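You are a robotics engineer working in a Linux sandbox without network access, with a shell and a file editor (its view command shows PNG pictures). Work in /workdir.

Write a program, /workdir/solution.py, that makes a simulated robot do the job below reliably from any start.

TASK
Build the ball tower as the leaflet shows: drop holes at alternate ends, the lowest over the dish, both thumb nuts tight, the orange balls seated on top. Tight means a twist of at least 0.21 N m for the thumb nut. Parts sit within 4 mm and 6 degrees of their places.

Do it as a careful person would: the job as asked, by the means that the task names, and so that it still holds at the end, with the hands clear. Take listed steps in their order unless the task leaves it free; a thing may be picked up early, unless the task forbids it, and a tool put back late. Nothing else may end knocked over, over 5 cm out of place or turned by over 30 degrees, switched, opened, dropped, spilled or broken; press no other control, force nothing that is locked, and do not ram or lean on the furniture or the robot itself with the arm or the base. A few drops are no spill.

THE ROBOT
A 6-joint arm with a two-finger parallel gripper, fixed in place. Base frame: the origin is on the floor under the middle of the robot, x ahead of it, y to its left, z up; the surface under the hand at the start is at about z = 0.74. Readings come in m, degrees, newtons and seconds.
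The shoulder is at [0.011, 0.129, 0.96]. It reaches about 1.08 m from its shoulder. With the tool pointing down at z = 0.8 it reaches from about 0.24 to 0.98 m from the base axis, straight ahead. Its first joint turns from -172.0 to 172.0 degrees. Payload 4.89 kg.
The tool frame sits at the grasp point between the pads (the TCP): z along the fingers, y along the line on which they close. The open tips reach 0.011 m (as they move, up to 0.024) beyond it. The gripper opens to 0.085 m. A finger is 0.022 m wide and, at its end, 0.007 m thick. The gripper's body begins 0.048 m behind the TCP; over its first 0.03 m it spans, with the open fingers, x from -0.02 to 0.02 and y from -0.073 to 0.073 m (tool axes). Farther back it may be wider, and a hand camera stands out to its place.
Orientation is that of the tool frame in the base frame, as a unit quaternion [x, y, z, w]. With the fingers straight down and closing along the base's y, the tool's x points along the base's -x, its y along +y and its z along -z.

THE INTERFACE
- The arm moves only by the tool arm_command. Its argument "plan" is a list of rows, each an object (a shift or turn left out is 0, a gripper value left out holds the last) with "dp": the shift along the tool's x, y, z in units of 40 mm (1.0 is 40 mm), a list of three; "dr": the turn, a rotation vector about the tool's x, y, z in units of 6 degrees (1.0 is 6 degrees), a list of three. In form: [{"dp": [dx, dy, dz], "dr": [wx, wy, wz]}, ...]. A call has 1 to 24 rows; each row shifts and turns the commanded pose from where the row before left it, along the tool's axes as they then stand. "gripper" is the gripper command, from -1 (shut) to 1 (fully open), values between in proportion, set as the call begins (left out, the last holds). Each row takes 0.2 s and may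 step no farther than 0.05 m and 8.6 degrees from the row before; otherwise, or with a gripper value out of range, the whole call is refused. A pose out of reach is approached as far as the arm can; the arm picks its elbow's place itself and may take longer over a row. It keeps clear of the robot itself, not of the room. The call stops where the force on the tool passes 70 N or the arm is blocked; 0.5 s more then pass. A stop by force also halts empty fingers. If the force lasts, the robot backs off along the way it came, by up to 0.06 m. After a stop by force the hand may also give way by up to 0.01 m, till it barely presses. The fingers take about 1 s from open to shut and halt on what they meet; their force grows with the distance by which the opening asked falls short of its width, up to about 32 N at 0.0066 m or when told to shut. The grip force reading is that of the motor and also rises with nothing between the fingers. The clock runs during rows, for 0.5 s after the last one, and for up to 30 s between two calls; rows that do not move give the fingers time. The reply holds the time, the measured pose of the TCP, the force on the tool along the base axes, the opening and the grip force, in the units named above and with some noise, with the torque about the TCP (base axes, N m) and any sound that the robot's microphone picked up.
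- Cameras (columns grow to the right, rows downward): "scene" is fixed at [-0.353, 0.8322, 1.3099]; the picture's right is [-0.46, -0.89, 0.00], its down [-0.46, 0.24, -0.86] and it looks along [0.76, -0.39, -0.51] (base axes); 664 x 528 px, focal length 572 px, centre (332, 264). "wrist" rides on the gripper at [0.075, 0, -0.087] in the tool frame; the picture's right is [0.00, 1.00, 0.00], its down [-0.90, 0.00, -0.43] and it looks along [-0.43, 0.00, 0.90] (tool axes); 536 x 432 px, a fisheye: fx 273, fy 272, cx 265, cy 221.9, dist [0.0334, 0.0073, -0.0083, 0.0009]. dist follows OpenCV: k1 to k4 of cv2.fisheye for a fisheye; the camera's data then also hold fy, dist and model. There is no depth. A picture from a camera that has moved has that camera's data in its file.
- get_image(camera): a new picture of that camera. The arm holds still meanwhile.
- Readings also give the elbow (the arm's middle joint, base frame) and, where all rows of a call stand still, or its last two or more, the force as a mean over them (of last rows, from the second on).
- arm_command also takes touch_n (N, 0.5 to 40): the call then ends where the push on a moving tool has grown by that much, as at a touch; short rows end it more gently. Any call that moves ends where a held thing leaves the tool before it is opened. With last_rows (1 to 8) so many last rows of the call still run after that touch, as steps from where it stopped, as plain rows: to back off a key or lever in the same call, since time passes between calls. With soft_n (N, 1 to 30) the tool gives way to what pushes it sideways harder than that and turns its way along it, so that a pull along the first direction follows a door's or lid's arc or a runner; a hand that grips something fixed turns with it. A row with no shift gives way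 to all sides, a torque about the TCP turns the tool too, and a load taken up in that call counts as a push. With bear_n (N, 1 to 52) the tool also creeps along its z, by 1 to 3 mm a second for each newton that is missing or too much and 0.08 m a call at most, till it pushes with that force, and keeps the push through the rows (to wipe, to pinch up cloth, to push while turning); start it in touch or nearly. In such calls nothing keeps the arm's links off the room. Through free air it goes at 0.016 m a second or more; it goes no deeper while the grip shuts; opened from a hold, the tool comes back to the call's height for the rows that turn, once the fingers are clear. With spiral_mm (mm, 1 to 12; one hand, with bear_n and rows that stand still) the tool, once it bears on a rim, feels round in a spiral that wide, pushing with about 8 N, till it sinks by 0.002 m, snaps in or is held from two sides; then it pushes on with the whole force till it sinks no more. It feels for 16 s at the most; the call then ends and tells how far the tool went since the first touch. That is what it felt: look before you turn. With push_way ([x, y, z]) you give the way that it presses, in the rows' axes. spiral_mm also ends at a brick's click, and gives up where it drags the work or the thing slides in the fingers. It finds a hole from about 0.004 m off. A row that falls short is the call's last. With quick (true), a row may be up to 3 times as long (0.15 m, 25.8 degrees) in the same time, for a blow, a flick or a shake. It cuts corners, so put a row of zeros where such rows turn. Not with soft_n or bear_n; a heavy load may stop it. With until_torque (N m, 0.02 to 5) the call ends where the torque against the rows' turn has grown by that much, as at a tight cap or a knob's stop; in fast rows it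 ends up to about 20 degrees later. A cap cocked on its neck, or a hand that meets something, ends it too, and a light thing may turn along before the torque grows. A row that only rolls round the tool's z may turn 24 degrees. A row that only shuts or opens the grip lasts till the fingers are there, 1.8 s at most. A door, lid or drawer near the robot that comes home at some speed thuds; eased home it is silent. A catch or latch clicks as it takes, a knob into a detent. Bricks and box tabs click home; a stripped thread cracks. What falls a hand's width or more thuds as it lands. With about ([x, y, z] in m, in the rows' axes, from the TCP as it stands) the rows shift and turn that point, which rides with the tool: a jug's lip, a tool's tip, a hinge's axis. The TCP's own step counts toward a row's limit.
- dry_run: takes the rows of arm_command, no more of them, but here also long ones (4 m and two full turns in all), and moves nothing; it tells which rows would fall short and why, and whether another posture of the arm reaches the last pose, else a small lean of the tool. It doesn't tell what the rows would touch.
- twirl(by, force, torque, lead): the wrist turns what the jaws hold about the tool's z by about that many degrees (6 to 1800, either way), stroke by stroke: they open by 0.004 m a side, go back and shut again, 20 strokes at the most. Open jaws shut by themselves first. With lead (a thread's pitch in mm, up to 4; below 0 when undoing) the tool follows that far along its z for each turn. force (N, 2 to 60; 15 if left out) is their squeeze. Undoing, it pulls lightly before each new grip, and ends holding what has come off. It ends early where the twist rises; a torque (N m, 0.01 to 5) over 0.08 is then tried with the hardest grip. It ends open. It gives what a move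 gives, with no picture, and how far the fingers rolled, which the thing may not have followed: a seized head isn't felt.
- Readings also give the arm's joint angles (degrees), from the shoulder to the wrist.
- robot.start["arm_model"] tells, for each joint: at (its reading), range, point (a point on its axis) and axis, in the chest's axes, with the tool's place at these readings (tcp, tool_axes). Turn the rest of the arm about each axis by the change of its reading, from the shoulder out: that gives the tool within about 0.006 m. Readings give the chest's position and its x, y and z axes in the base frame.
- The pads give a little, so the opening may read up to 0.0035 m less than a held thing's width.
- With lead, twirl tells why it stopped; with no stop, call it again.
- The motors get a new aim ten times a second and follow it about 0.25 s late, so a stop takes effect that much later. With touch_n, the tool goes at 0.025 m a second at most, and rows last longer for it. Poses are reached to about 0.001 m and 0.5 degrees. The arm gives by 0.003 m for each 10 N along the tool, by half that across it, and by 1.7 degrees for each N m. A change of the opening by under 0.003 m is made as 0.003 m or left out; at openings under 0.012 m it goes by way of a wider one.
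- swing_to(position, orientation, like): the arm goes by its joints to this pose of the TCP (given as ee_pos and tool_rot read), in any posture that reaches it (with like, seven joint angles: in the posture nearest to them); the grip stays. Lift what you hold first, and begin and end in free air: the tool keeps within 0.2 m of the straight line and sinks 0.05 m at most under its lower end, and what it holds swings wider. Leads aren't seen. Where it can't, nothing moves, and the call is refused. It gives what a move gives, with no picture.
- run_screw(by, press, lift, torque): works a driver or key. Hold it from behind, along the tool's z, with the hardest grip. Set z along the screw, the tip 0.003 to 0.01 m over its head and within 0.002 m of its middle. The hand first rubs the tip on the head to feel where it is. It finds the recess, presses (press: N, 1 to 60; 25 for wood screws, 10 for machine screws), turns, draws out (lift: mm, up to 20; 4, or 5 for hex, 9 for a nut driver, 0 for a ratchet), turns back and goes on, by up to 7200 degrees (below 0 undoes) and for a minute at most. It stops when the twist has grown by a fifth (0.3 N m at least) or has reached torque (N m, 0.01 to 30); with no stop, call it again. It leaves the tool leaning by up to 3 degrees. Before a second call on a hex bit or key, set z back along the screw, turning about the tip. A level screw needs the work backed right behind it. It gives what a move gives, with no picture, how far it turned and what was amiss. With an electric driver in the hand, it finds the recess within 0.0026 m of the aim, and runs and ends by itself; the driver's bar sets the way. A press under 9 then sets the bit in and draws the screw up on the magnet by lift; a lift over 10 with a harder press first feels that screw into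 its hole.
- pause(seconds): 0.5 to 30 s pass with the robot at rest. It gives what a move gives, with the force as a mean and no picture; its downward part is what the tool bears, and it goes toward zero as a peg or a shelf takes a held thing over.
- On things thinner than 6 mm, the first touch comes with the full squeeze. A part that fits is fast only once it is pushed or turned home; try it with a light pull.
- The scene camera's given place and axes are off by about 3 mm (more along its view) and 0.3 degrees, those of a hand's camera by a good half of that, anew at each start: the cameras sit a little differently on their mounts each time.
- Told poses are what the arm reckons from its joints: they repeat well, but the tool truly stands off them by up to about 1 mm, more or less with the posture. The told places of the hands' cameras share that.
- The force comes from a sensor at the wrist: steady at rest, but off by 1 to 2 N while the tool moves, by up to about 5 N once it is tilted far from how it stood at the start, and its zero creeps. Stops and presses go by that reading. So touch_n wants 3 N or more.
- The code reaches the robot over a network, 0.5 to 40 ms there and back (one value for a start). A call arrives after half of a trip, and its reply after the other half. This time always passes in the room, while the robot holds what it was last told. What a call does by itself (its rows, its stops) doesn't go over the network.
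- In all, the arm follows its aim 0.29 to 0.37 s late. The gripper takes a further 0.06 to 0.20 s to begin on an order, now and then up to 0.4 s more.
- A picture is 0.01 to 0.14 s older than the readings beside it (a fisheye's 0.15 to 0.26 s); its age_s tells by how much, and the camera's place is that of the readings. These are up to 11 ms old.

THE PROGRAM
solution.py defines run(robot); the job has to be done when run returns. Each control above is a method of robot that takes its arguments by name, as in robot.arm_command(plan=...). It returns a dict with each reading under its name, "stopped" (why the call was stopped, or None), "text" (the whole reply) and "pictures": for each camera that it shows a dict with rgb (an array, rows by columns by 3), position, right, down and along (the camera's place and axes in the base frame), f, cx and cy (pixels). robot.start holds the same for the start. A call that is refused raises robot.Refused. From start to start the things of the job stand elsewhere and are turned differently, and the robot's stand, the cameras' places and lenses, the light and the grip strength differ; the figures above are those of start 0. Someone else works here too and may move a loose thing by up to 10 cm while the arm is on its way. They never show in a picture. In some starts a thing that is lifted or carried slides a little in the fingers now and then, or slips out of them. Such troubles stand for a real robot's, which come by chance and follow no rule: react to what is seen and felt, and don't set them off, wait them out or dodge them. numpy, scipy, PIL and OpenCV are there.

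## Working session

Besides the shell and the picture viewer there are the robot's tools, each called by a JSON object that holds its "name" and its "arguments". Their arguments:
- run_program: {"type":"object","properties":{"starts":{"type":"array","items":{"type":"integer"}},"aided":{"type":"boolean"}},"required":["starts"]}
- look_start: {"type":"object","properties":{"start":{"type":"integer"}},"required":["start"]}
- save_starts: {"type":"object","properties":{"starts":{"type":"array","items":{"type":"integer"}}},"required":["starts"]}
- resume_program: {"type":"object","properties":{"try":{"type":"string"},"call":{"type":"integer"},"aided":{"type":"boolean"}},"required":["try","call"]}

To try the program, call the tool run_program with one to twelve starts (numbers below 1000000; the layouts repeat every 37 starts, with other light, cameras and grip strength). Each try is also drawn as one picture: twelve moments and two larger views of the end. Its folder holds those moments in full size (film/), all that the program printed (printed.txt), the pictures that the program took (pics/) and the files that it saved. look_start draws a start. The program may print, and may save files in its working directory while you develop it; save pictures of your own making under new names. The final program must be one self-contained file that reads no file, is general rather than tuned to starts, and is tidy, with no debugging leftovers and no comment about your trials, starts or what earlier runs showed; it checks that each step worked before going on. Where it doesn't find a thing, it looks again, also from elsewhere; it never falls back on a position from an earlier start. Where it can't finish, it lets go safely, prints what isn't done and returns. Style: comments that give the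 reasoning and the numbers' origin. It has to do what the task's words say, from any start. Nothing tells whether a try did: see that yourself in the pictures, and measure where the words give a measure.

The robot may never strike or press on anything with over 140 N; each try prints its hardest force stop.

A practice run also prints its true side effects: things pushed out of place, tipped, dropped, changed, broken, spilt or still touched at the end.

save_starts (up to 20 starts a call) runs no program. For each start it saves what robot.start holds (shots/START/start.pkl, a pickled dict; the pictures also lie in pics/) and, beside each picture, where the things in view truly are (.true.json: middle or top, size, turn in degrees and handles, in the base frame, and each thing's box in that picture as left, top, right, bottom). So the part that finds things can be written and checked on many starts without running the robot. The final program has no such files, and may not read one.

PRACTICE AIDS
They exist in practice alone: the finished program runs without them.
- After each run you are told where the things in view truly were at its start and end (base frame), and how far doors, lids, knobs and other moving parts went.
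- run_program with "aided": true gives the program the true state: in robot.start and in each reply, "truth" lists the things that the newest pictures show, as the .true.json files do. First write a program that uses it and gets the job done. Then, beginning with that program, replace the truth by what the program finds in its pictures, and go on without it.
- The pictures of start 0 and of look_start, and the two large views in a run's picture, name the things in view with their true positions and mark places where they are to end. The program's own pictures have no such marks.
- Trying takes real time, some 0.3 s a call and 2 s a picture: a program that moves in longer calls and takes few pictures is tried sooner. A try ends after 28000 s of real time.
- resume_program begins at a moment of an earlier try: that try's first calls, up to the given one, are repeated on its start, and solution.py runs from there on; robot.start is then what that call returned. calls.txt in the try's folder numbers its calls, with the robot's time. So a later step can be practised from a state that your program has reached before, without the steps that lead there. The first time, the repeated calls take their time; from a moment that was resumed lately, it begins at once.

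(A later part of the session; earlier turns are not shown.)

```bash
cd /workdir; cat > tab.py <<'E'
import json,pickle,numpy as np,collections
for s in range(37):
    d=pickle.load(open(f'shots/{s}/start.pkl','rb'))
    th={}
    for c in ('scene','wrist'):
        for t in json.load(open(f'shots/{s}/pics/000_{c}.true.json'))['things']:
            th[(t['name'],tuple(t['centre']))]=t
    cnt=collections.Counter(k[0] for k in th)
    base=[t for t in th.values() if t['name']=='tower base'][0]
    w=d['pictures']['wrist'];sc=d['pictures']['scene']
    ly=[t['centre'] for t in th.values() if t['tilt']>5]
    far=max(np.hypot(*t['centre'][:2]) for t in th.values())
    near=min(np.hypot(*t['centre'][:2]) for t in th.values())
    print(s,'ee',d['ee_pos'],'base',base['centre'],base['yaw'],base['foot_top_z'],'n',cnt['metal spacer'],cnt['orange ball'],len(th),'lying',len(ly),'r %.2f %.2f'%(near,far),'sh',d['chest position'][2],'wf',w['f'],w['rgb'].shape[:2],w.get('model'),'sf',sc['f'])
print(set(k[0] for k in th))
E
python3 tab.py
```

```text
0 ee [0.4863, 0.3035, 1.0294] base [0.527, 0.424, 0.851] -46.0 [0.74, 0.963] n 8 1 16 lying 1 r 0.52 0.98 sh 0.9601 wf 273.0 (432, 536) fisheye sf 571.9
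1 ee [0.3629, 0.425, 1.0891] base [0.695, 0.389, 0.851] -148.0 [0.74, 0.963] n 8 1 16 lying 0 r 0.54 1.08 sh 0.96 wf 273.0 (432, 536) fisheye sf 590.3
2 ee [0.5736, 0.2152, 1.0489] base [0.369, 0.372, 0.851] -123.0 [0.74, 0.963] n 8 1 16 lying 0 r 0.52 0.91 sh 0.9599 wf 273.0 (432, 536) fisheye sf 725.3
3 ee [0.6266, 0.1136, 1.0114] base [0.604, 0.381, 0.851] 137.0 [0.74, 0.963] n 8 1 16 lying 0 r 0.48 1.05 sh 0.9602 wf 273.0 (432, 536) fisheye sf 588.6
4 ee [0.5757, 0.0722, 1.0966] base [0.577, 0.508, 0.851] -45.0 [0.74, 0.963] n 8 1 16 lying 0 r 0.65 1.09 sh 0.9599 wf 273.0 (432, 536) fisheye sf 680.2
5 ee [0.3745, 0.5106, 1.0624] base [0.559, 0.226, 0.851] 25.0 [0.74, 0.963] n 8 1 16 lying 1 r 0.49 1.06 sh 0.9601 wf 273.0 (432, 536) fisheye sf 568.8
6 ee [0.169, 0.4244, 0.9973] base [0.561, 0.392, 0.851] -44.0 [0.74, 0.963] n 8 1 16 lying 0 r 0.55 1.01 sh 0.9601 wf 273.0 (432, 536) fisheye sf 725.3
7 ee [0.3636, 0.5046, 1.0401] base [0.378, 0.404, 0.851] -136.0 [0.74, 0.963] n 8 1 16 lying 1 r 0.52 0.97 sh 0.9599 wf 273.0 (432, 536) fisheye sf 623.3
8 ee [0.1724, 0.5943, 0.9937] base [0.624, 0.438, 0.851] -57.0 [0.74, 0.963] n 8 1 16 lying 1 r 0.58 1.11 sh 0.96 wf 273.0 (432, 536) fisheye sf 725.3
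9 ee [0.5285, 0.1864, 1.0098] base [0.575, 0.378, 0.851] -141.0 [0.74, 0.963] n 8 1 16 lying 1 r 0.57 1.09 sh 0.96 wf 273.0 (432, 536) fisheye sf 725.3
10 ee [0.1286, 0.5575, 1.0025] base [0.54, 0.406, 0.851] -45.0 [0.74, 0.963] n 8 1 16 lying 0 r 0.47 1.01 sh 0.96 wf 273.0 (432, 536) fisheye sf 725.3
11 ee [0.5613, 0.0324, 1.0223] base [0.491, 0.412, 0.851] 8.0 [0.74, 0.963] n 8 1 16 lying 1 r 0.56 1.07 sh 0.9599 wf 273.0 (432, 536) fisheye sf 550.5
12 ee [0.4026, 0.3027, 1.0603] base [0.77, 0.37, 0.851] -131.0 [0.74, 0.963] n 8 1 16 lying 0 r 0.47 1.05 sh 0.96 wf 273.0 (432, 536) fisheye sf 625.1
13 ee [0.5594, -0.0338, 1.0676] base [0.43, -0.424, 0.851] -134.0 [0.74, 0.963] n 8 1 16 lying 0 r 0.50 0.91 sh 0.9599 wf 273.0 (432, 536) fisheye sf 578.0
14 ee [0.3457, 0.2716, 0.9941] base [0.505, 0.371, 0.851] -45.0 [0.74, 0.963] n 8 1 16 lying 0 r 0.44 0.97 sh 0.96 wf 273.0 (432, 536) fisheye sf 725.3
15 ee [0.3946, 0.2699, 1.0815] base [0.607, 0.287, 0.851] 33.0 [0.74, 0.963] n 8 1 16 lying 0 r 0.54 1.04 sh 0.9602 wf 273.0 (432, 536) fisheye sf 725.3
16 ee [0.4522, 0.2089, 1.0917] base [0.665, 0.513, 0.851] -132.0 [0.74, 0.963] n 8 1 16 lying 1 r 0.61 1.11 sh 0.9598 wf 273.0 (432, 536) fisheye sf 725.3
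17 ee [0.3363, 0.3853, 1.0613] base [0.449, 0.397, 0.851] -139.0 [0.74, 0.963] n 8 1 16 lying 0 r 0.56 0.96 sh 0.96 wf 273.0 (432, 536) fisheye sf 696.6
18 ee [0.4109, 0.2865, 1.0781] base [0.373, 0.299, 0.851] 49.0 [0.74, 0.963] n 8 1 16 lying 0 r 0.48 0.97 sh 0.9601 wf 273.0 (432, 536) fisheye sf 564.1
19 ee [0.0945, 0.4715, 1.0236] base [0.479, 0.278, 0.851] -117.0 [0.74, 0.963] n 8 1 16 lying 0 r 0.40 0.93 sh 0.9599 wf 273.0 (432, 536) fisheye sf 725.3
20 ee [0.5024, 0.249, 0.9894] base [0.531, 0.406, 0.851] 81.0 [0.74, 0.963] n 8 1 16 lying 0 r 0.57 1.11 sh 0.9599 wf 273.0 (432, 536) fisheye sf 694.1
21 ee [0.5638, 0.0659, 1.0615] base [0.576, 0.441, 0.851] -45.0 [0.74, 0.963] n 8 1 16 lying 0 r 0.53 1.11 sh 0.9598 wf 273.0 (432, 536) fisheye sf 664.7
22 ee [0.0309, 0.4594, 1.0501] base [0.543, 0.441, 0.851] 57.0 [0.74, 0.963] n 8 1 16 lying 0 r 0.52 1.04 sh 0.9601 wf 273.0 (432, 536) fisheye sf 525.1
23 ee [0.5501, -0.0434, 1.0651] base [0.645, 0.453, 0.851] -47.0 [0.74, 0.963] n 8 1 16 lying 0 r 0.65 1.07 sh 0.96 wf 273.0 (432, 536) fisheye sf 632.4
24 ee [0.1302, -0.4841, 1.0973] base [0.282, -0.492, 0.851] 106.0 [0.74, 0.963] n 8 1 16 lying 0 r 0.42 1.03 sh 0.96 wf 273.0 (432, 536) fisheye sf 620.3
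25 ee [0.071, 0.4264, 1.0122] base [0.576, 0.441, 0.851] -45.0 [0.74, 0.963] n 8 1 16 lying 0 r 0.56 1.05 sh 0.96 wf 273.0 (432, 536) fisheye sf 640.2
26 ee [0.5546, 0.0812, 1.0343] base [0.571, 0.303, 0.851] -123.0 [0.74, 0.963] n 8 1 16 lying 1 r 0.59 1.05 sh 0.96 wf 273.0 (432, 536) fisheye sf 725.3
27 ee [0.536, 0.3308, 1.0713] base [0.696, 0.166, 0.851] -40.0 [0.74, 0.963] n 8 1 16 lying 0 r 0.57 1.08 sh 0.96 wf 273.0 (432, 536) fisheye sf 725.3
28 ee [0.5097, 0.3899, 0.9922] base [0.446, 0.215, 0.851] -112.0 [0.74, 0.963] n 8 1 16 lying 1 r 0.50 1.03 sh 0.9601 wf 273.0 (432, 536) fisheye sf 602.1
29 ee [0.5303, 0.1753, 1.0595] base [0.499, 0.266, 0.851] -118.0 [0.74, 0.963] n 8 1 16 lying 0 r 0.43 0.90 sh 0.96 wf 273.0 (432, 536) fisheye sf 615.2
30 ee [0.0118, -0.5952, 1.0027] base [0.273, -0.494, 0.851] 82.0 [0.74, 0.963] n 8 1 16 lying 0 r 0.40 1.04 sh 0.9602 wf 273.0 (432, 536) fisheye sf 547.6
31 ee [0.5599, 0.0211, 1.0583] base [0.458, 0.31, 0.851] -132.0 [0.74, 0.963] n 8 1 16 lying 0 r 0.55 1.04 sh 0.9597 wf 273.0 (432, 536) fisheye sf 599.7
32 ee [0.4563, 0.2163, 1.0244] base [0.468, 0.367, 0.851] -61.0 [0.74, 0.963] n 8 1 16 lying 0 r 0.57 1.04 sh 0.96 wf 273.0 (432, 536) fisheye sf 725.3
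33 ee [0.4485, 0.1977, 1.0239] base [0.46, 0.377, 0.851] -135.0 [0.74, 0.963] n 8 1 16 lying 0 r 0.57 1.05 sh 0.96 wf 273.0 (432, 536) fisheye sf 659.1
34 ee [0.1997, 0.4843, 0.9887] base [0.59, 0.429, 0.851] -41.0 [0.74, 0.963] n 8 1 16 lying 0 r 0.55 1.11 sh 0.9599 wf 273.0 (432, 536) fisheye sf 595.2
35 ee [0.0895, 0.5399, 1.0046] base [0.462, 0.399, 0.851] -43.0 [0.74, 0.963] n 8 1 16 lying 0 r 0.50 0.97 sh 0.96 wf 273.0 (432, 536) fisheye sf 673.1
36 ee [0.2498, 0.371, 1.087] base [0.586, 0.388, 0.851] 41.0 [0.74, 0.963] n 8 1 16 lying 0 r 0.51 1.08 sh 0.96 wf 273.0 (432, 536) fisheye sf 691.4
{'metal spacer', 'green tower ramp', 'orange ball', 'yellow tower ramp', 'tower base', 'red tower ramp', 'top bar', 'catch dish', 'blue tower ramp'}
```

```bash
cd /workdir; cat > tab2.py <<'E'
import json,pickle,numpy as np,collections
def things(s):
    th={}
    for c in ('scene','wrist'):
        for t in json.load(open(f'shots/{s}/pics/000_{c}.true.json'))['things']:
            th[(t['name'],tuple(t['centre']))]=t
    return list(th.values())
if __name__=='__main__':
  for s in range(37):
    out=[]
    for t in things(s):
        x,y,z=t['centre']; r=np.hypot(x-0.06,y); az=np.degrees(np.arctan2(y,x-0.06))
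        rel=(t['yaw']-az+90)%180-90
        if r>0.89 or (t['name']=='tower base' and r>0.7): out.append('%s r%.2f rel%d'%(t['name'][:6],r,rel))
    print(s,'; '.join(out))
E
python3 tab2.py
python3 - <<'E'
import sys; sys.path.insert(0,'/workdir')
import os; os.chdir('/workdir')
from tab2 import *
import cv2
W=[]
for s in range(37):
    im=np.full((330,260,3),255,np.uint8)
    P=lambda x,y:(int(130-y*125),int(165-(x-0.0)*125))
    im=np.full((230,330,3),255,np.uint8)
    P=lambda x,y:(int(165-y*160),int(200-x*160))
    cv2.circle(im,P(0.06,0),int(0.92*160),(200,200,200),1); cv2.circle(im,P(0.06,0),3,(0,0,0),-1)
    for t in things(s):
        x,y,z=t['centre'];a=np.radians(t['yaw']);L,Wd=t['size'][:2]
        col={'red':(0,0,255),'yel':(0,200,220),'gre':(0,160,0),'blu':(255,0,0),'top':(30,80,140),'tow':(100,170,210),'met':(90,90,90),'cat':(200,0,200),'ora':(0,120,255)}[t['name'][:3]]
        if t['tilt']>5: col=(255,255,0)
        u=np.array([np.cos(a),np.sin(a)]);v=np.array([-u[1],u[0]]);c=np.array([x,y])
        cv2.fillPoly(im,[np.array([P(*(c+i*u*L/2+j*v*Wd/2)) for i,j in((1,1),(1,-1),(-1,-1),(-1,1))])],col)
    cv2.putText(im,str(s),(5,15),0,0.5,(0,0,0)); cv2.rectangle(im,(0,0),(329,229),(0,0,0))
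    W.append(im)
W=W[:36]
cv2.imwrite('v/lay.png',np.vstack([np.hstack(W[i:i+6]) for i in range(0,36,6)]))
E
```

```text
0 top ba r0.93 rel-31
1 tower  r0.74 rel0; yellow r0.91 rel-63; top ba r1.03 rel-31
2 
3 blue t r1.00 rel-37
4 tower  r0.72 rel-89; catch  r0.96 rel-21; metal  r0.91 rel-7; yellow r0.91 rel-72; metal  r0.93 rel37; top ba r1.03 rel79; orange r0.91 rel27
5 yellow r1.01 rel-78; top ba r1.00 rel-42
6 red to r0.96 rel-77
7 top ba r0.92 rel-69
8 tower  r0.71 rel85; catch  r0.90 rel67; metal  r0.96 rel56; metal  r0.90 rel-4; yellow r0.95 rel-51; top ba r1.06 rel76
9 catch  r0.90 rel30; red to r1.04 rel-82; top ba r0.94 rel-75
10 top ba r0.95 rel83
11 catch  r0.92 rel-28; yellow r1.02 rel84; top ba r0.93 rel-68
12 tower  r0.80 rel21; yellow r0.91 rel-61; top ba r0.99 rel-87
13 
14 top ba r0.92 rel82
15 yellow r0.92 rel-71; top ba r0.99 rel-84
16 tower  r0.79 rel7; catch  r0.94 rel-41; metal  r0.90 rel-13; yellow r0.93 rel-70; metal  r0.90 rel36; blue t r1.06 rel-62; top ba r0.99 rel-78
17 top ba r0.90 rel-35
18 yellow r0.91 rel39; metal  r0.91 rel63; top ba r0.91 rel-6
19 
20 catch  r0.91 rel12; metal  r0.92 rel-76; yellow r0.90 rel-70; top ba r1.05 rel-22
21 yellow r0.90 rel-72; top ba r1.06 rel-56
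22 metal  r0.92 rel63; yellow r0.99 rel-59; top ba r0.89 rel-76
23 tower  r0.74 rel-84; catch  r0.95 rel66; yellow r0.95 rel-70; top ba r1.02 rel-68
24 catch  r0.99 rel-64; red to r0.95 rel70; metal  r0.92 rel15; metal  r0.89 rel-80
25 catch  r0.89 rel77; metal  r0.97 rel41; top ba r1.00 rel-28
26 yellow r0.99 rel86; blue t r0.91 rel-57
27 yellow r1.02 rel-61; metal  r0.91 rel72; metal  r0.90 rel-14; blue t r0.94 rel-55; top ba r1.03 rel-60
28 yellow r0.97 rel-88
29 
30 yellow r1.02 rel-70; top ba r0.94 rel-43
31 yellow r0.91 rel-60; top ba r0.99 rel50
32 metal  r0.92 rel-29; top ba r0.99 rel75
33 catch  r0.92 rel15; metal  r0.92 rel-77; top ba r1.00 rel-45
34 catch  r0.92 rel-55; blue t r1.06 rel-88; top ba r0.99 rel-61
35 blue t r0.92 rel-83
36 top ba r1.03 rel36
```

View /workdir/v/lay.png

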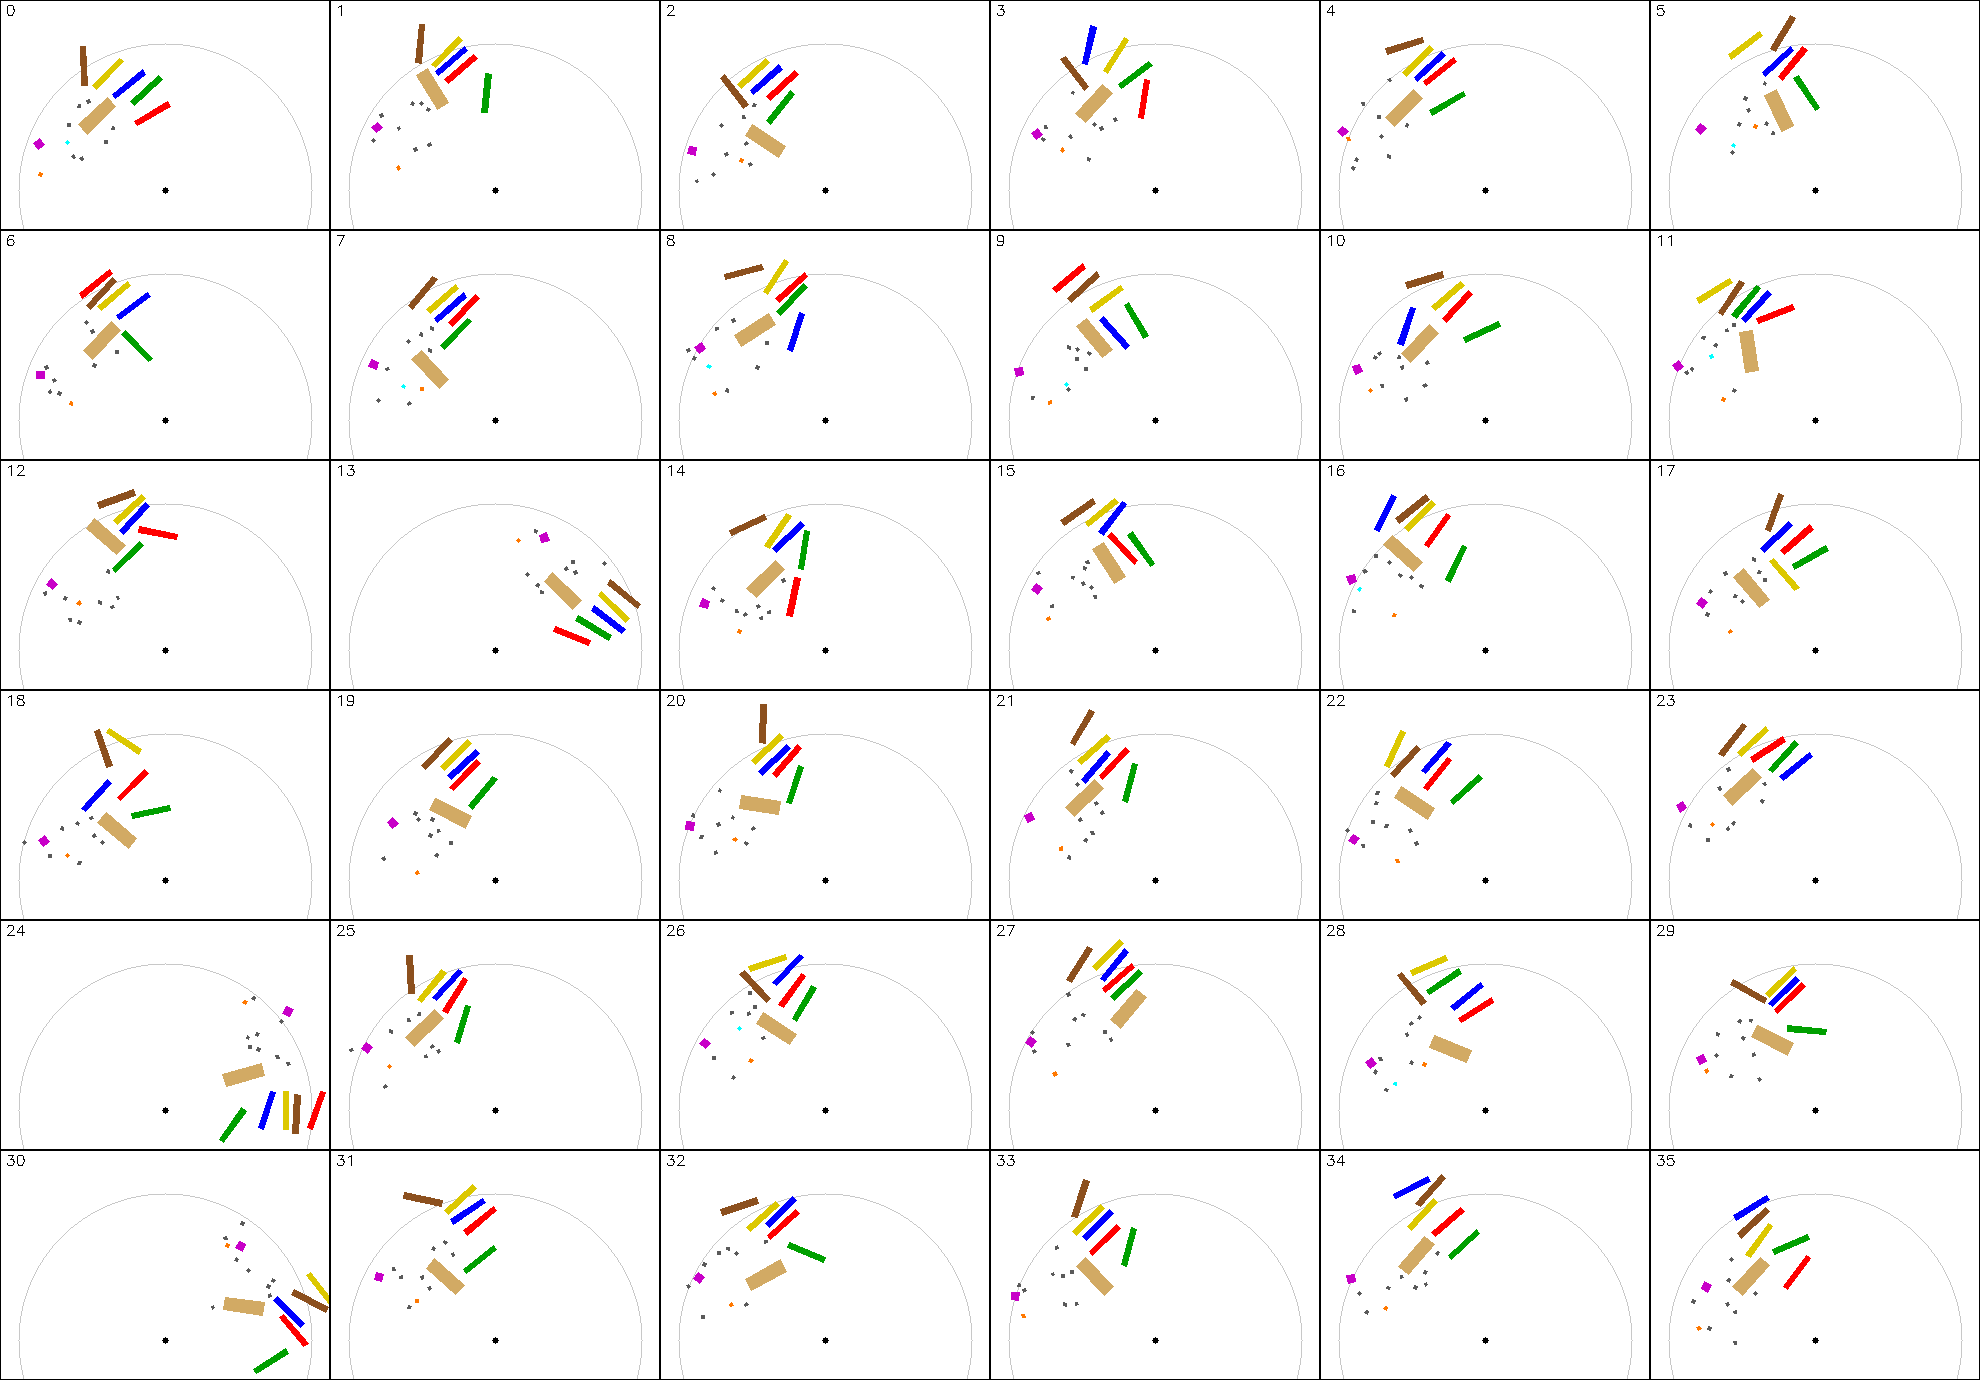

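```bash
cd /workdir; cat > solution.py <<'E'
import numpy as np, os, time, pickle
from scipy.spatial.transform import Rotation as Rot
def pose(r): return np.array(r['ee_pos']), Rot.from_quat(r['tool_rot']).as_matrix()
def down(az, lean=0):
    # camera side (tool x) points to azimuth az; lean>0 lifts the camera side
    a=np.radians(az); x=np.array([np.cos(a),np.sin(a),0]); z=np.array([0,0,-1.]); y=np.cross(z,x)
    return np.column_stack([x,y,z])@Rot.from_rotvec([0,np.radians(lean),0]).as_matrix()
def run(robot):
    print(os.getcwd(), os.listdir('.'), [m for m in dir(robot) if not m.startswith('_')])
    st={'r':robot.start}
    def go(p,R,**k):
        p0,R0=pose(st['r']); p=np.array(p,float)
        w=Rot.from_matrix(R0.T@R).as_rotvec()
        n=int(max(1,np.ceil(np.linalg.norm(p-p0)/0.04),np.ceil(np.degrees(np.linalg.norm(w))/8)))
        rows=[]
        for i in range(n):
            Ri=R0@Rot.from_rotvec(w*i/n).as_matrix()
            rows.append({'dp':(Ri.T@(p-p0)/n/0.04).tolist(),'dr':(np.degrees(w)/n/6).tolist()})
        for i in range(0,n,24):
            t=time.time(); st['r']=robot.arm_command(plan=rows[i:i+24],**k)
        r=st['r']; p1,R1=pose(r)
        print('go',n,'err',np.round((p1-p)*1000,1),np.round(np.degrees(Rot.from_matrix(R1.T@R).as_rotvec()),2),r['stopped'],r['time_s'],list(r['pictures']),'real',round(time.time()-t,2),r['joint angles'])
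    def pic(c='wrist'):
        t=time.time(); r=robot.get_image(camera=c); print('pic',round(time.time()-t,2),list(r.keys())); return r
    def look(pt,az,dist,lean=0):
        R=down(az,lean); cam=np.array([0.075,0,-0.087]); al=np.array([-0.43,0,0.903])
        p=np.array(pt)-R@(cam+al*dist)
        p0,R0=pose(st['r'])
        go([p0[0],p0[1],1.03],R0); go([p[0],p[1],1.03],R); go(p,R); pic()
    print(robot.dry_run(plan=[{'dp':[-15,0,0]}]))
    print(pic()['text'])
    look([0.54,0.079,0.75],-59-180,0.2,-20)
    print(st['r']['text'])
    look([0.682,0.116,0.75],223,0.17,-20)
    look([0.837,0.509,0.76],182,0.2,0)
    look([0.362,0.368,0.76],225,0.15,0)
    look([0.40,0.68,0.75],225,0.16,0)
    look([0.38,0.78,0.75],225,0.17,0)
    look([0.30,0.58,0.75],225,0.17,0)
    go([0.40,0.55,1.03],down(225))
    go([0.42,0.60,1.0],down(225,-35)); pic()
    go([0.50,0.68,1.0],down(225,-35)); pic()
    go([0.58,0.62,1.02],down(225,-35)); pic()
    pic('scene')
E
```

```text
(no output)
```

{"name": "run_program", "arguments": {"starts": [0], "aided": true}}

```text
start 0: the program ran to its end; ended at 47 s after 38 calls; force stops 0; side effects: none; picture: runs/004_start0/film.png
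truly, at the start (base frame, m): tower base middle [0.527, 0.424, 0.851], turned -46.0 degrees; catch dish middle [0.351, 0.789, 0.748], turned 38.0 degrees; metal spacer middle [0.359, 0.61, 0.748], turned 124.0 degrees; metal spacer middle [0.269, 0.573, 0.76], turned -137.0 degrees; red tower ramp middle [0.54, 0.079, 0.747], turned -59.0 degrees; metal spacer middle [0.362, 0.368, 0.752], turned -95.0 degrees; metal spacer middle [0.614, 0.477, 0.752], turned -74.0 degrees; yellow tower ramp middle [0.788, 0.355, 0.747], turned -44.0 degrees; metal spacer middle [0.471, 0.599, 0.752], turned 177.0 degrees; metal spacer middle [0.259, 0.52, 0.76], turned 31.0 degrees; green tower ramp middle [0.682, 0.116, 0.747], turned 133.0 degrees; metal spacer middle [0.587, 0.535, 0.752], turned -3.0 degrees; metal spacer middle [0.448, 0.323, 0.752], turned 173.0 degrees; blue tower ramp middle [0.724, 0.226, 0.747], turned 129.0 degrees; top bar middle [0.837, 0.509, 0.754], turned -178.0 degrees; orange ball middle [0.16, 0.778, 0.749], turned 72.0 degrees
truly, at the end (base frame, m): tower base middle [0.527, 0.424, 0.851], turned -46.0 degrees; catch dish middle [0.351, 0.789, 0.748], turned 38.0 degrees; metal spacer middle [0.359, 0.61, 0.748], turned 124.0 degrees; metal spacer middle [0.269, 0.573, 0.76], turned -137.0 degrees; red tower ramp middle [0.54, 0.079, 0.747], turned -59.0 degrees; metal spacer middle [0.362, 0.368, 0.752], turned -95.0 degrees; metal spacer middle [0.614, 0.477, 0.752], turned -74.0 degrees; yellow tower ramp middle [0.788, 0.355, 0.747], turned -44.0 degrees; metal spacer middle [0.471, 0.599, 0.752], turned 177.0 degrees; metal spacer middle [0.259, 0.52, 0.76], turned 31.0 degrees; green tower ramp middle [0.682, 0.116, 0.747],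 turned 133.0 degrees; metal spacer middle [0.587, 0.535, 0.752], turned -3.0 degrees; metal spacer middle [0.448, 0.323, 0.752], turned 173.0 degrees; blue tower ramp middle [0.724, 0.226, 0.747], turned 129.0 degrees; top bar middle [0.837, 0.509, 0.754], turned -178.0 degrees; orange ball middle [0.16, 0.778, 0.749], turned 72.0 degrees
-0.8] [0.99 2.31 4.88] None 16.3 [] real 1.42 [22.9, 65.1, 0.0, 5.9, 73.5, 89.8, 16.0]
go 5 err [-2.9 -3.9 11.2] [0.11 0.35 0.29] None 18.0 [] real 0.9 [25.1, 78.9, 0.0, 1.6, 80.8, 90.1, 22.8]
pic 0.78 ['stopped', 'text', 'taken', 'truth', 'pictures']
go 5 err [  -1.5   -1.5 -143.3] [ 0.45  0.24 -0.  ] None 18.9 [] real 0.47 [24.9, 76.9, 0.0, 2.5, 80.2, 89.7, 22.7]
go 13 err [-0.4  0.9 -1.5] [-0.15  0.06  0.03] None 22.5 [] real 1.79 [34.7, -0.9, 0.0, 107.9, 107.1, 90.2, -10.3]
go 6 err [-0.8 -0.7 -0.2] [-0.26  0.02  0.03] None 24.3 [] real 0.94 [34.6, 18.1, 0.0, 125.1, 143.3, 90.2, -10.4]
pic 0.75 ['stopped', 'text', 'taken', 'truth', 'pictures']
go 6 err [ 1.1 -0.2  1. ] [ 0.06  0.15 -0.  ] None 26.2 [] real 0.78 [34.5, -1.2, 0.0, 107.9, 106.9, 90.2, -10.5]
go 8 err [ 0.3  0.5 -0.5] [0.   0.   0.03] None 28.4 [] real 1.02 [53.2, 38.4, 0.0, 54.8, 93.1, 90.0, 8.2]
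go 6 err [-0.1 -0.4 -0.1] [ 0.04 -0.11  0.03] None 30.3 [] real 0.79 [53.2, 47.8, 0.0, 72.2, 119.8, 89.9, 8.2]
pic 0.78 ['stopped', 'text', 'taken', 'truth', 'pictures']
go 6 err [ 0.  -0.1  0.3] [0. 0. 0.] None 32.2 [] real 0.9 [53.2, 38.2, 0.0, 55.0, 93.1, 89.9, 8.2]
go 3 err [ 0.5  0.3 -0.5] [-0.02 -0.26  0.03] None 33.4 [] real 0.62 [58.5, 55.3, 0.0, 24.4, 79.6, 90.0, 13.5]
go 6 err [ 0.7 -0.3  0.7] [0.21 0.09 0.03] None 35.3 [] real 0.89 [58.4, 58.3, 0.0, 50.2, 108.6, 89.8, 13.5]
pic 0.65 ['stopped', 'text', 'taken', 'truth', 'pictures']
go 6 err [-1.   0.9 -0.1] [-0.04  0.11  0.  ] None 37.1 [] real 0.92 [58.5, 54.7, 0.0, 25.6, 80.5, 89.8, 13.5]
go 6 err [ 0.3 -0.1  0.4] [-0.19  0.17  0.03] None 39.0 [] real 1.07 [55.2, 18.3, 0.0, 85.2, 103.6, 90.2, 10.2]
go 6 err [-0.9  0.4 -0.5] [ 0.09 -0.21  0.03] None 41.0 [] real 1.01 [55.2, 31.9, 0.0, 100.1, 131.8, 89.8, 10.2]
pic 0.63 ['stopped', 'text', 'taken', 'truth', 'pictures']
go 6 err [ 0.  -0.6  0.3] [-0.04  0.11  0.03] None 42.9 [] real 0.88 [46.3, 20.6, 0.0, 82.1, 102.7, 90.1, 1.3]
go 5 err [0.2 0.1 0.3] [ 0.1  -0.32 -0.07] None 44.5 [] real 0.84 [48.7, 19.6, 0.0, 104.1, 158.4, 92.1, 3.1]
pic 0.65 ['stopped', 'text', 'taken', 'truth', 'pictures']
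go 3 err [ 0.5 -0.2  0.9] [ 0.13  0.13 -0.25] None 45.8 [] real 0.56 [48.0, 32.6, 0.0, 84.2, 151.8, 91.6, 2.7]
pic 0.66 ['stopped', 'text', 'taken', 'truth', 'pictures']
go 3 err [-0.5 -0.1  0.6] [-0.17  0.45  0.11] None 47.1 [] real 0.45 [39.6, 30.9, 0.0, 83.8, 150.0, 87.1, -4.5]
pic 0.51 ['stopped', 'text', 'taken', 'truth', 'pictures']
pic 0.39 ['stopped', 'text', 'taken', 'truth', 'pictures']
```

```bash
cd /workdir; ls runs/004_start0 runs/004_start0/pics; head -c 2500 runs/004_start0/printed.txt; head -8 runs/004_start0/calls.txt | cut -c1-200
cat > mont.py <<'E'
import sys,cv2,numpy as np
def mont(files,out,cols=3,scale=1.0,crop=None):
    ims=[cv2.imread(f) if isinstance(f,str) else f for f in files]
    if crop: ims=[i[crop[1]:crop[3],crop[0]:crop[2]] for i in ims]
    h,w=ims[0].shape[:2]; h=int(h*scale); w=int(w*scale)
    ims=[cv2.resize(i,(w,h),interpolation=cv2.INTER_CUBIC if scale>=1 else cv2.INTER_AREA) for i in ims]
    for i,f in zip(ims,files):
        if isinstance(f,str): cv2.putText(i,f.split('/')[-1][:9],(3,14),0,0.45,(255,0,255),1)
    while len(ims)%cols: ims.append(ims[0]*0)
    cv2.imwrite(out,np.vstack([np.hstack(ims[i:i+cols]) for i in range(0,len(ims),cols)]))
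if __name__=='__main__': mont(sys.argv[4:],sys.argv[1],int(sys.argv[2]),float(sys.argv[3]))
E
python3 mont.py v/a.png 3 1.2 $(ls runs/004_start0/pics/*wrist.png | sed -n 3,8p)
```

```text
runs/004_start0:
calls.txt
film
film.png
pics
printed.txt
solution.py

runs/004_start0/pics:
000_scene.json
000_scene.png
000_wrist.json
000_wrist.png
002_wrist.json
002_wrist.png
006_wrist.json
006_wrist.png
012_wrist.json
012_wrist.png
017_wrist.json
017_wrist.png
022_wrist.json
022_wrist.png
027_wrist.json
027_wrist.png
031_wrist.json
031_wrist.png
036_wrist.json
036_wrist.png
040_wrist.json
040_wrist.png
042_wrist.json
042_wrist.png
044_wrist.json
044_wrist.png
045_scene.json
045_scene.png
/workdir/runs/004_start0 ['.link', 'solution.py', 'printed.txt', 'pics'] ['Refused', 'start']
{'stopped': None, 'text': 'would fall short: row 1 (row 1: joint 3 at its end (1 is at the shoulder); short by 0.215 m and 0.0 degrees; no clear posture reaches the last pose from here)', 'would fall short': 'row 1 (row 1: joint 3 at its end (1 is at the shoulder); short by 0.215 m and 0.0 degrees; no clear posture reaches the last pose from here)', 'truth': [{'name': 'tower base', 'centre': [0.527, 0.424, 0.851], 'size': [0.25, 0.08, 0.223], 'yaw': -46.0, 'tilt': 0, 'foot_top_z': [0.74, 0.963]}, {'name': 'catch dish', 'centre': [0.351, 0.789, 0.748], 'size': [0.048, 0.048, 0.016], 'yaw': 38.0, 'tilt': 0, 'foot_top_z': [0.74, 0.756]}, {'name': 'metal spacer', 'centre': [0.359, 0.61, 0.748], 'size': [0.018, 0.018, 0.024], 'yaw': 124.0, 'tilt': 90, 'foot_top_z': [0.737, 0.76]}, {'name': 'metal spacer', 'centre': [0.269, 0.573, 0.76], 'size': [0.018, 0.018, 0.024], 'yaw': -137.0, 'tilt': 0, 'foot_top_z': [0.748, 0.772]}, {'name': 'red tower ramp', 'centre': [0.54, 0.079, 0.747], 'size': [0.24, 0.034, 0.015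], 'yaw': -59.0, 'tilt': 0, 'foot_top_z': [0.74, 0.755]}, {'name': 'metal spacer', 'centre': [0.362, 0.368, 0.752], 'size': [0.018, 0.018, 0.024], 'yaw': -95.0, 'tilt': 0, 'foot_top_z': [0.74, 0.764]}, {'name': 'metal spacer', 'centre': [0.614, 0.477, 0.752], 'size': [0.018, 0.018, 0.024], 'yaw': -74.0, 'tilt': 0, 'foot_top_z': [0.74, 0.764]}, {'name': 'yellow tower ramp', 'centre': [0.788, 0.355, 0.747], 'size': [0.24, 0.034, 0.015], 'yaw': -44.0, 'tilt': 0, 'foot_top_z': [0.74, 0.755]}, {'name': 'metal spacer', 'centre': [0.471, 0.599, 0.752], 'size': [0.018, 0.018, 0.024], 'yaw': 177.0, 'tilt': 0, 'foot_top_z': [0.74, 0.764]}, {'name': 'metal spacer', 'centre': [0.259, 0.52, 0.76], 'size': [0.018, 0.018, 0.024], 'yaw': 31.0, 'tilt': 0, 'foot_top_z': [0.748, 0.772]}, {'name': 'green tower ramp', 'centre': [0.682, 0.116, 0.747], 'size': [0.24, 0.034, 0.015], 'yaw': 133.0, 'tilt': 0, 'foot_top_z': [0.74, 0.755]}, {'name': 'metal spacer', 'centre': [0.587, 0.535, 0.752], 'size': [0.018, 0.018, 0.024], 'yaw': -3.0, 'tilt': 0, 'foot_top_z': [0.74, 0.764]}, {'name': 'metal spacer', 'centre': [0.448, 0.323, 0.752], 'size': [0.018, 0.018, 0.024], 'yaw': 173.0, 'tilt': 0, 'foot_top_z': [0.74, 0.764]}, {'name': 'blue tower ramp', 'centre': [0.724, 0.226, 0.747], 'size': [0.24, 0.034, 0.015], 'yaw': 129.0, 'tilt': 0, 'foot_top_z': [0.74, 0.755]}, {'name': 'top bar', 'centre'1 0.0 s dry_run
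2 0.0 s get_image
3 0.9 s arm_command
4 3.2 s arm_command
5 4.9 s arm_command
6 4.9 s get_image
7 6.6 s arm_command
8 9.8 s arm_command
```

View /workdir/v/a.png

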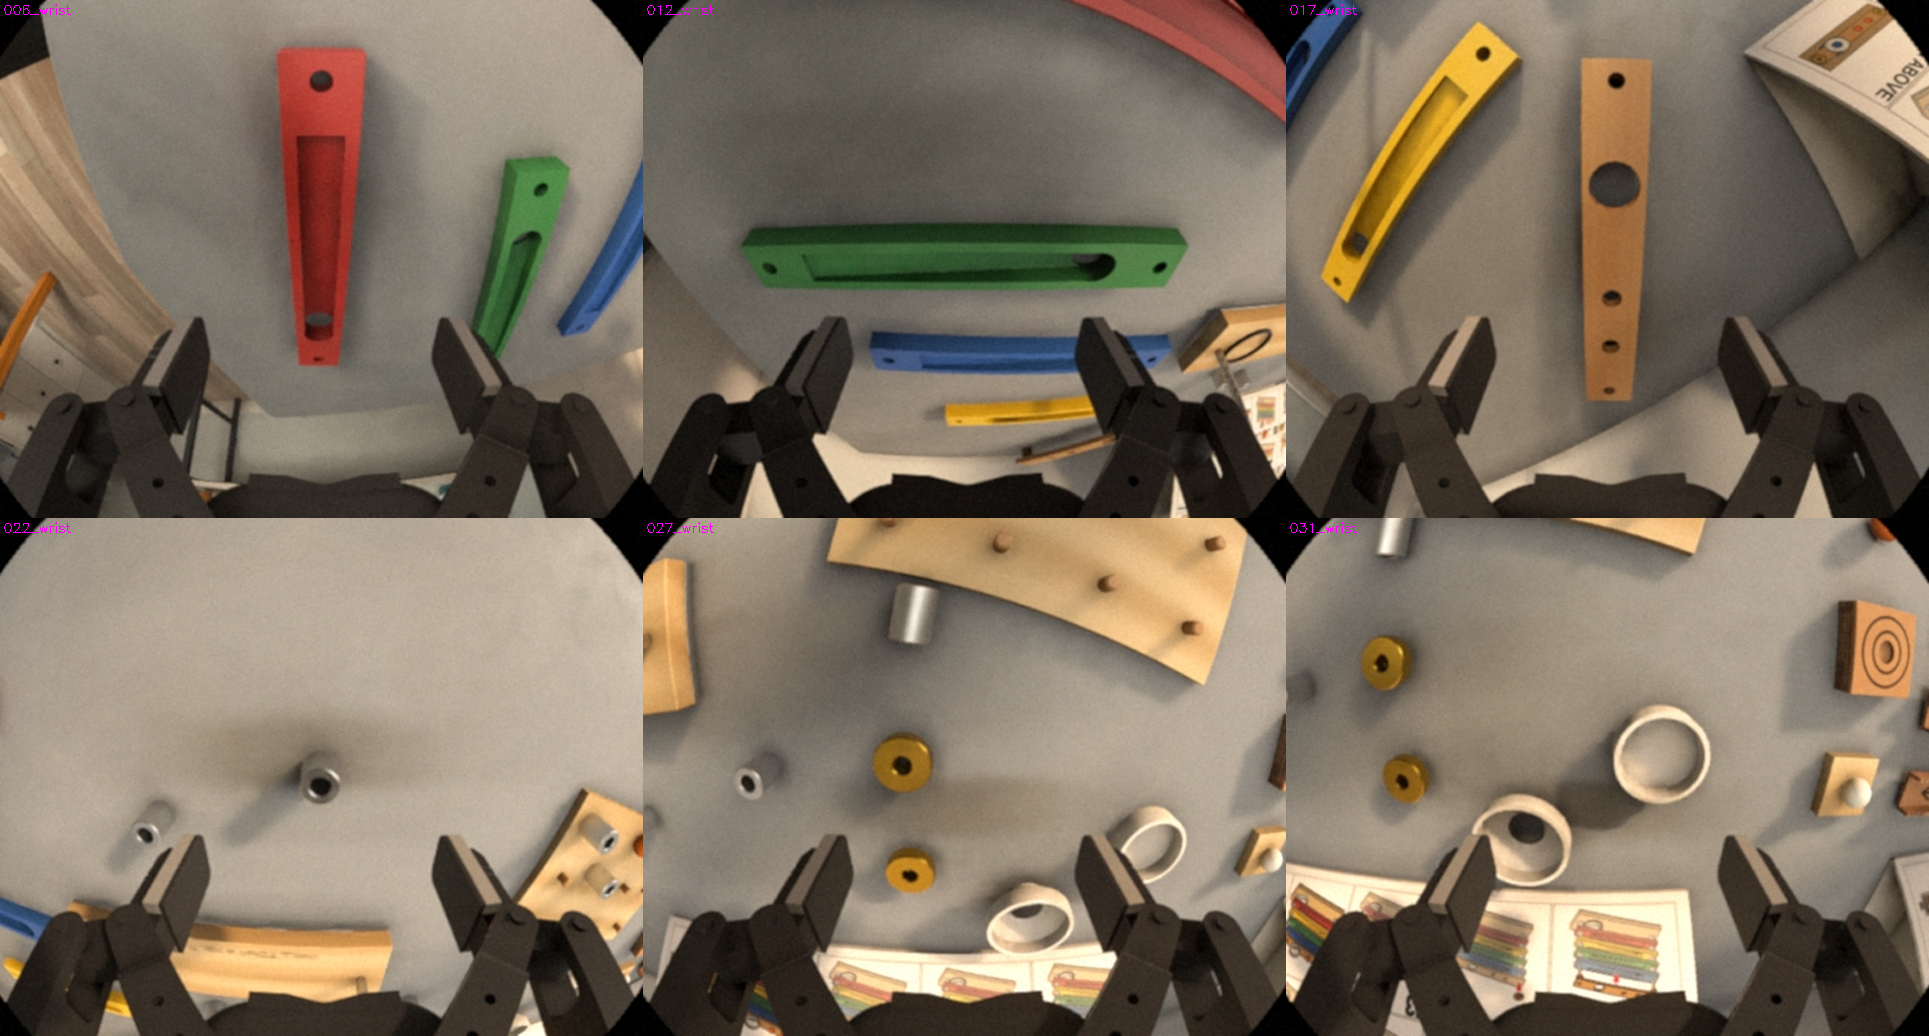

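```bash
cd /workdir; python3 -c "
import cv2
from mont import mont
ims=[cv2.rotate(cv2.imread(f'runs/004_start0/pics/{n}_wrist.png'),cv2.ROTATE_180) for n in ('040','042','044','036')]
mont(ims,'v/a.png',2,1.7)"
```

```text
(no output)
```

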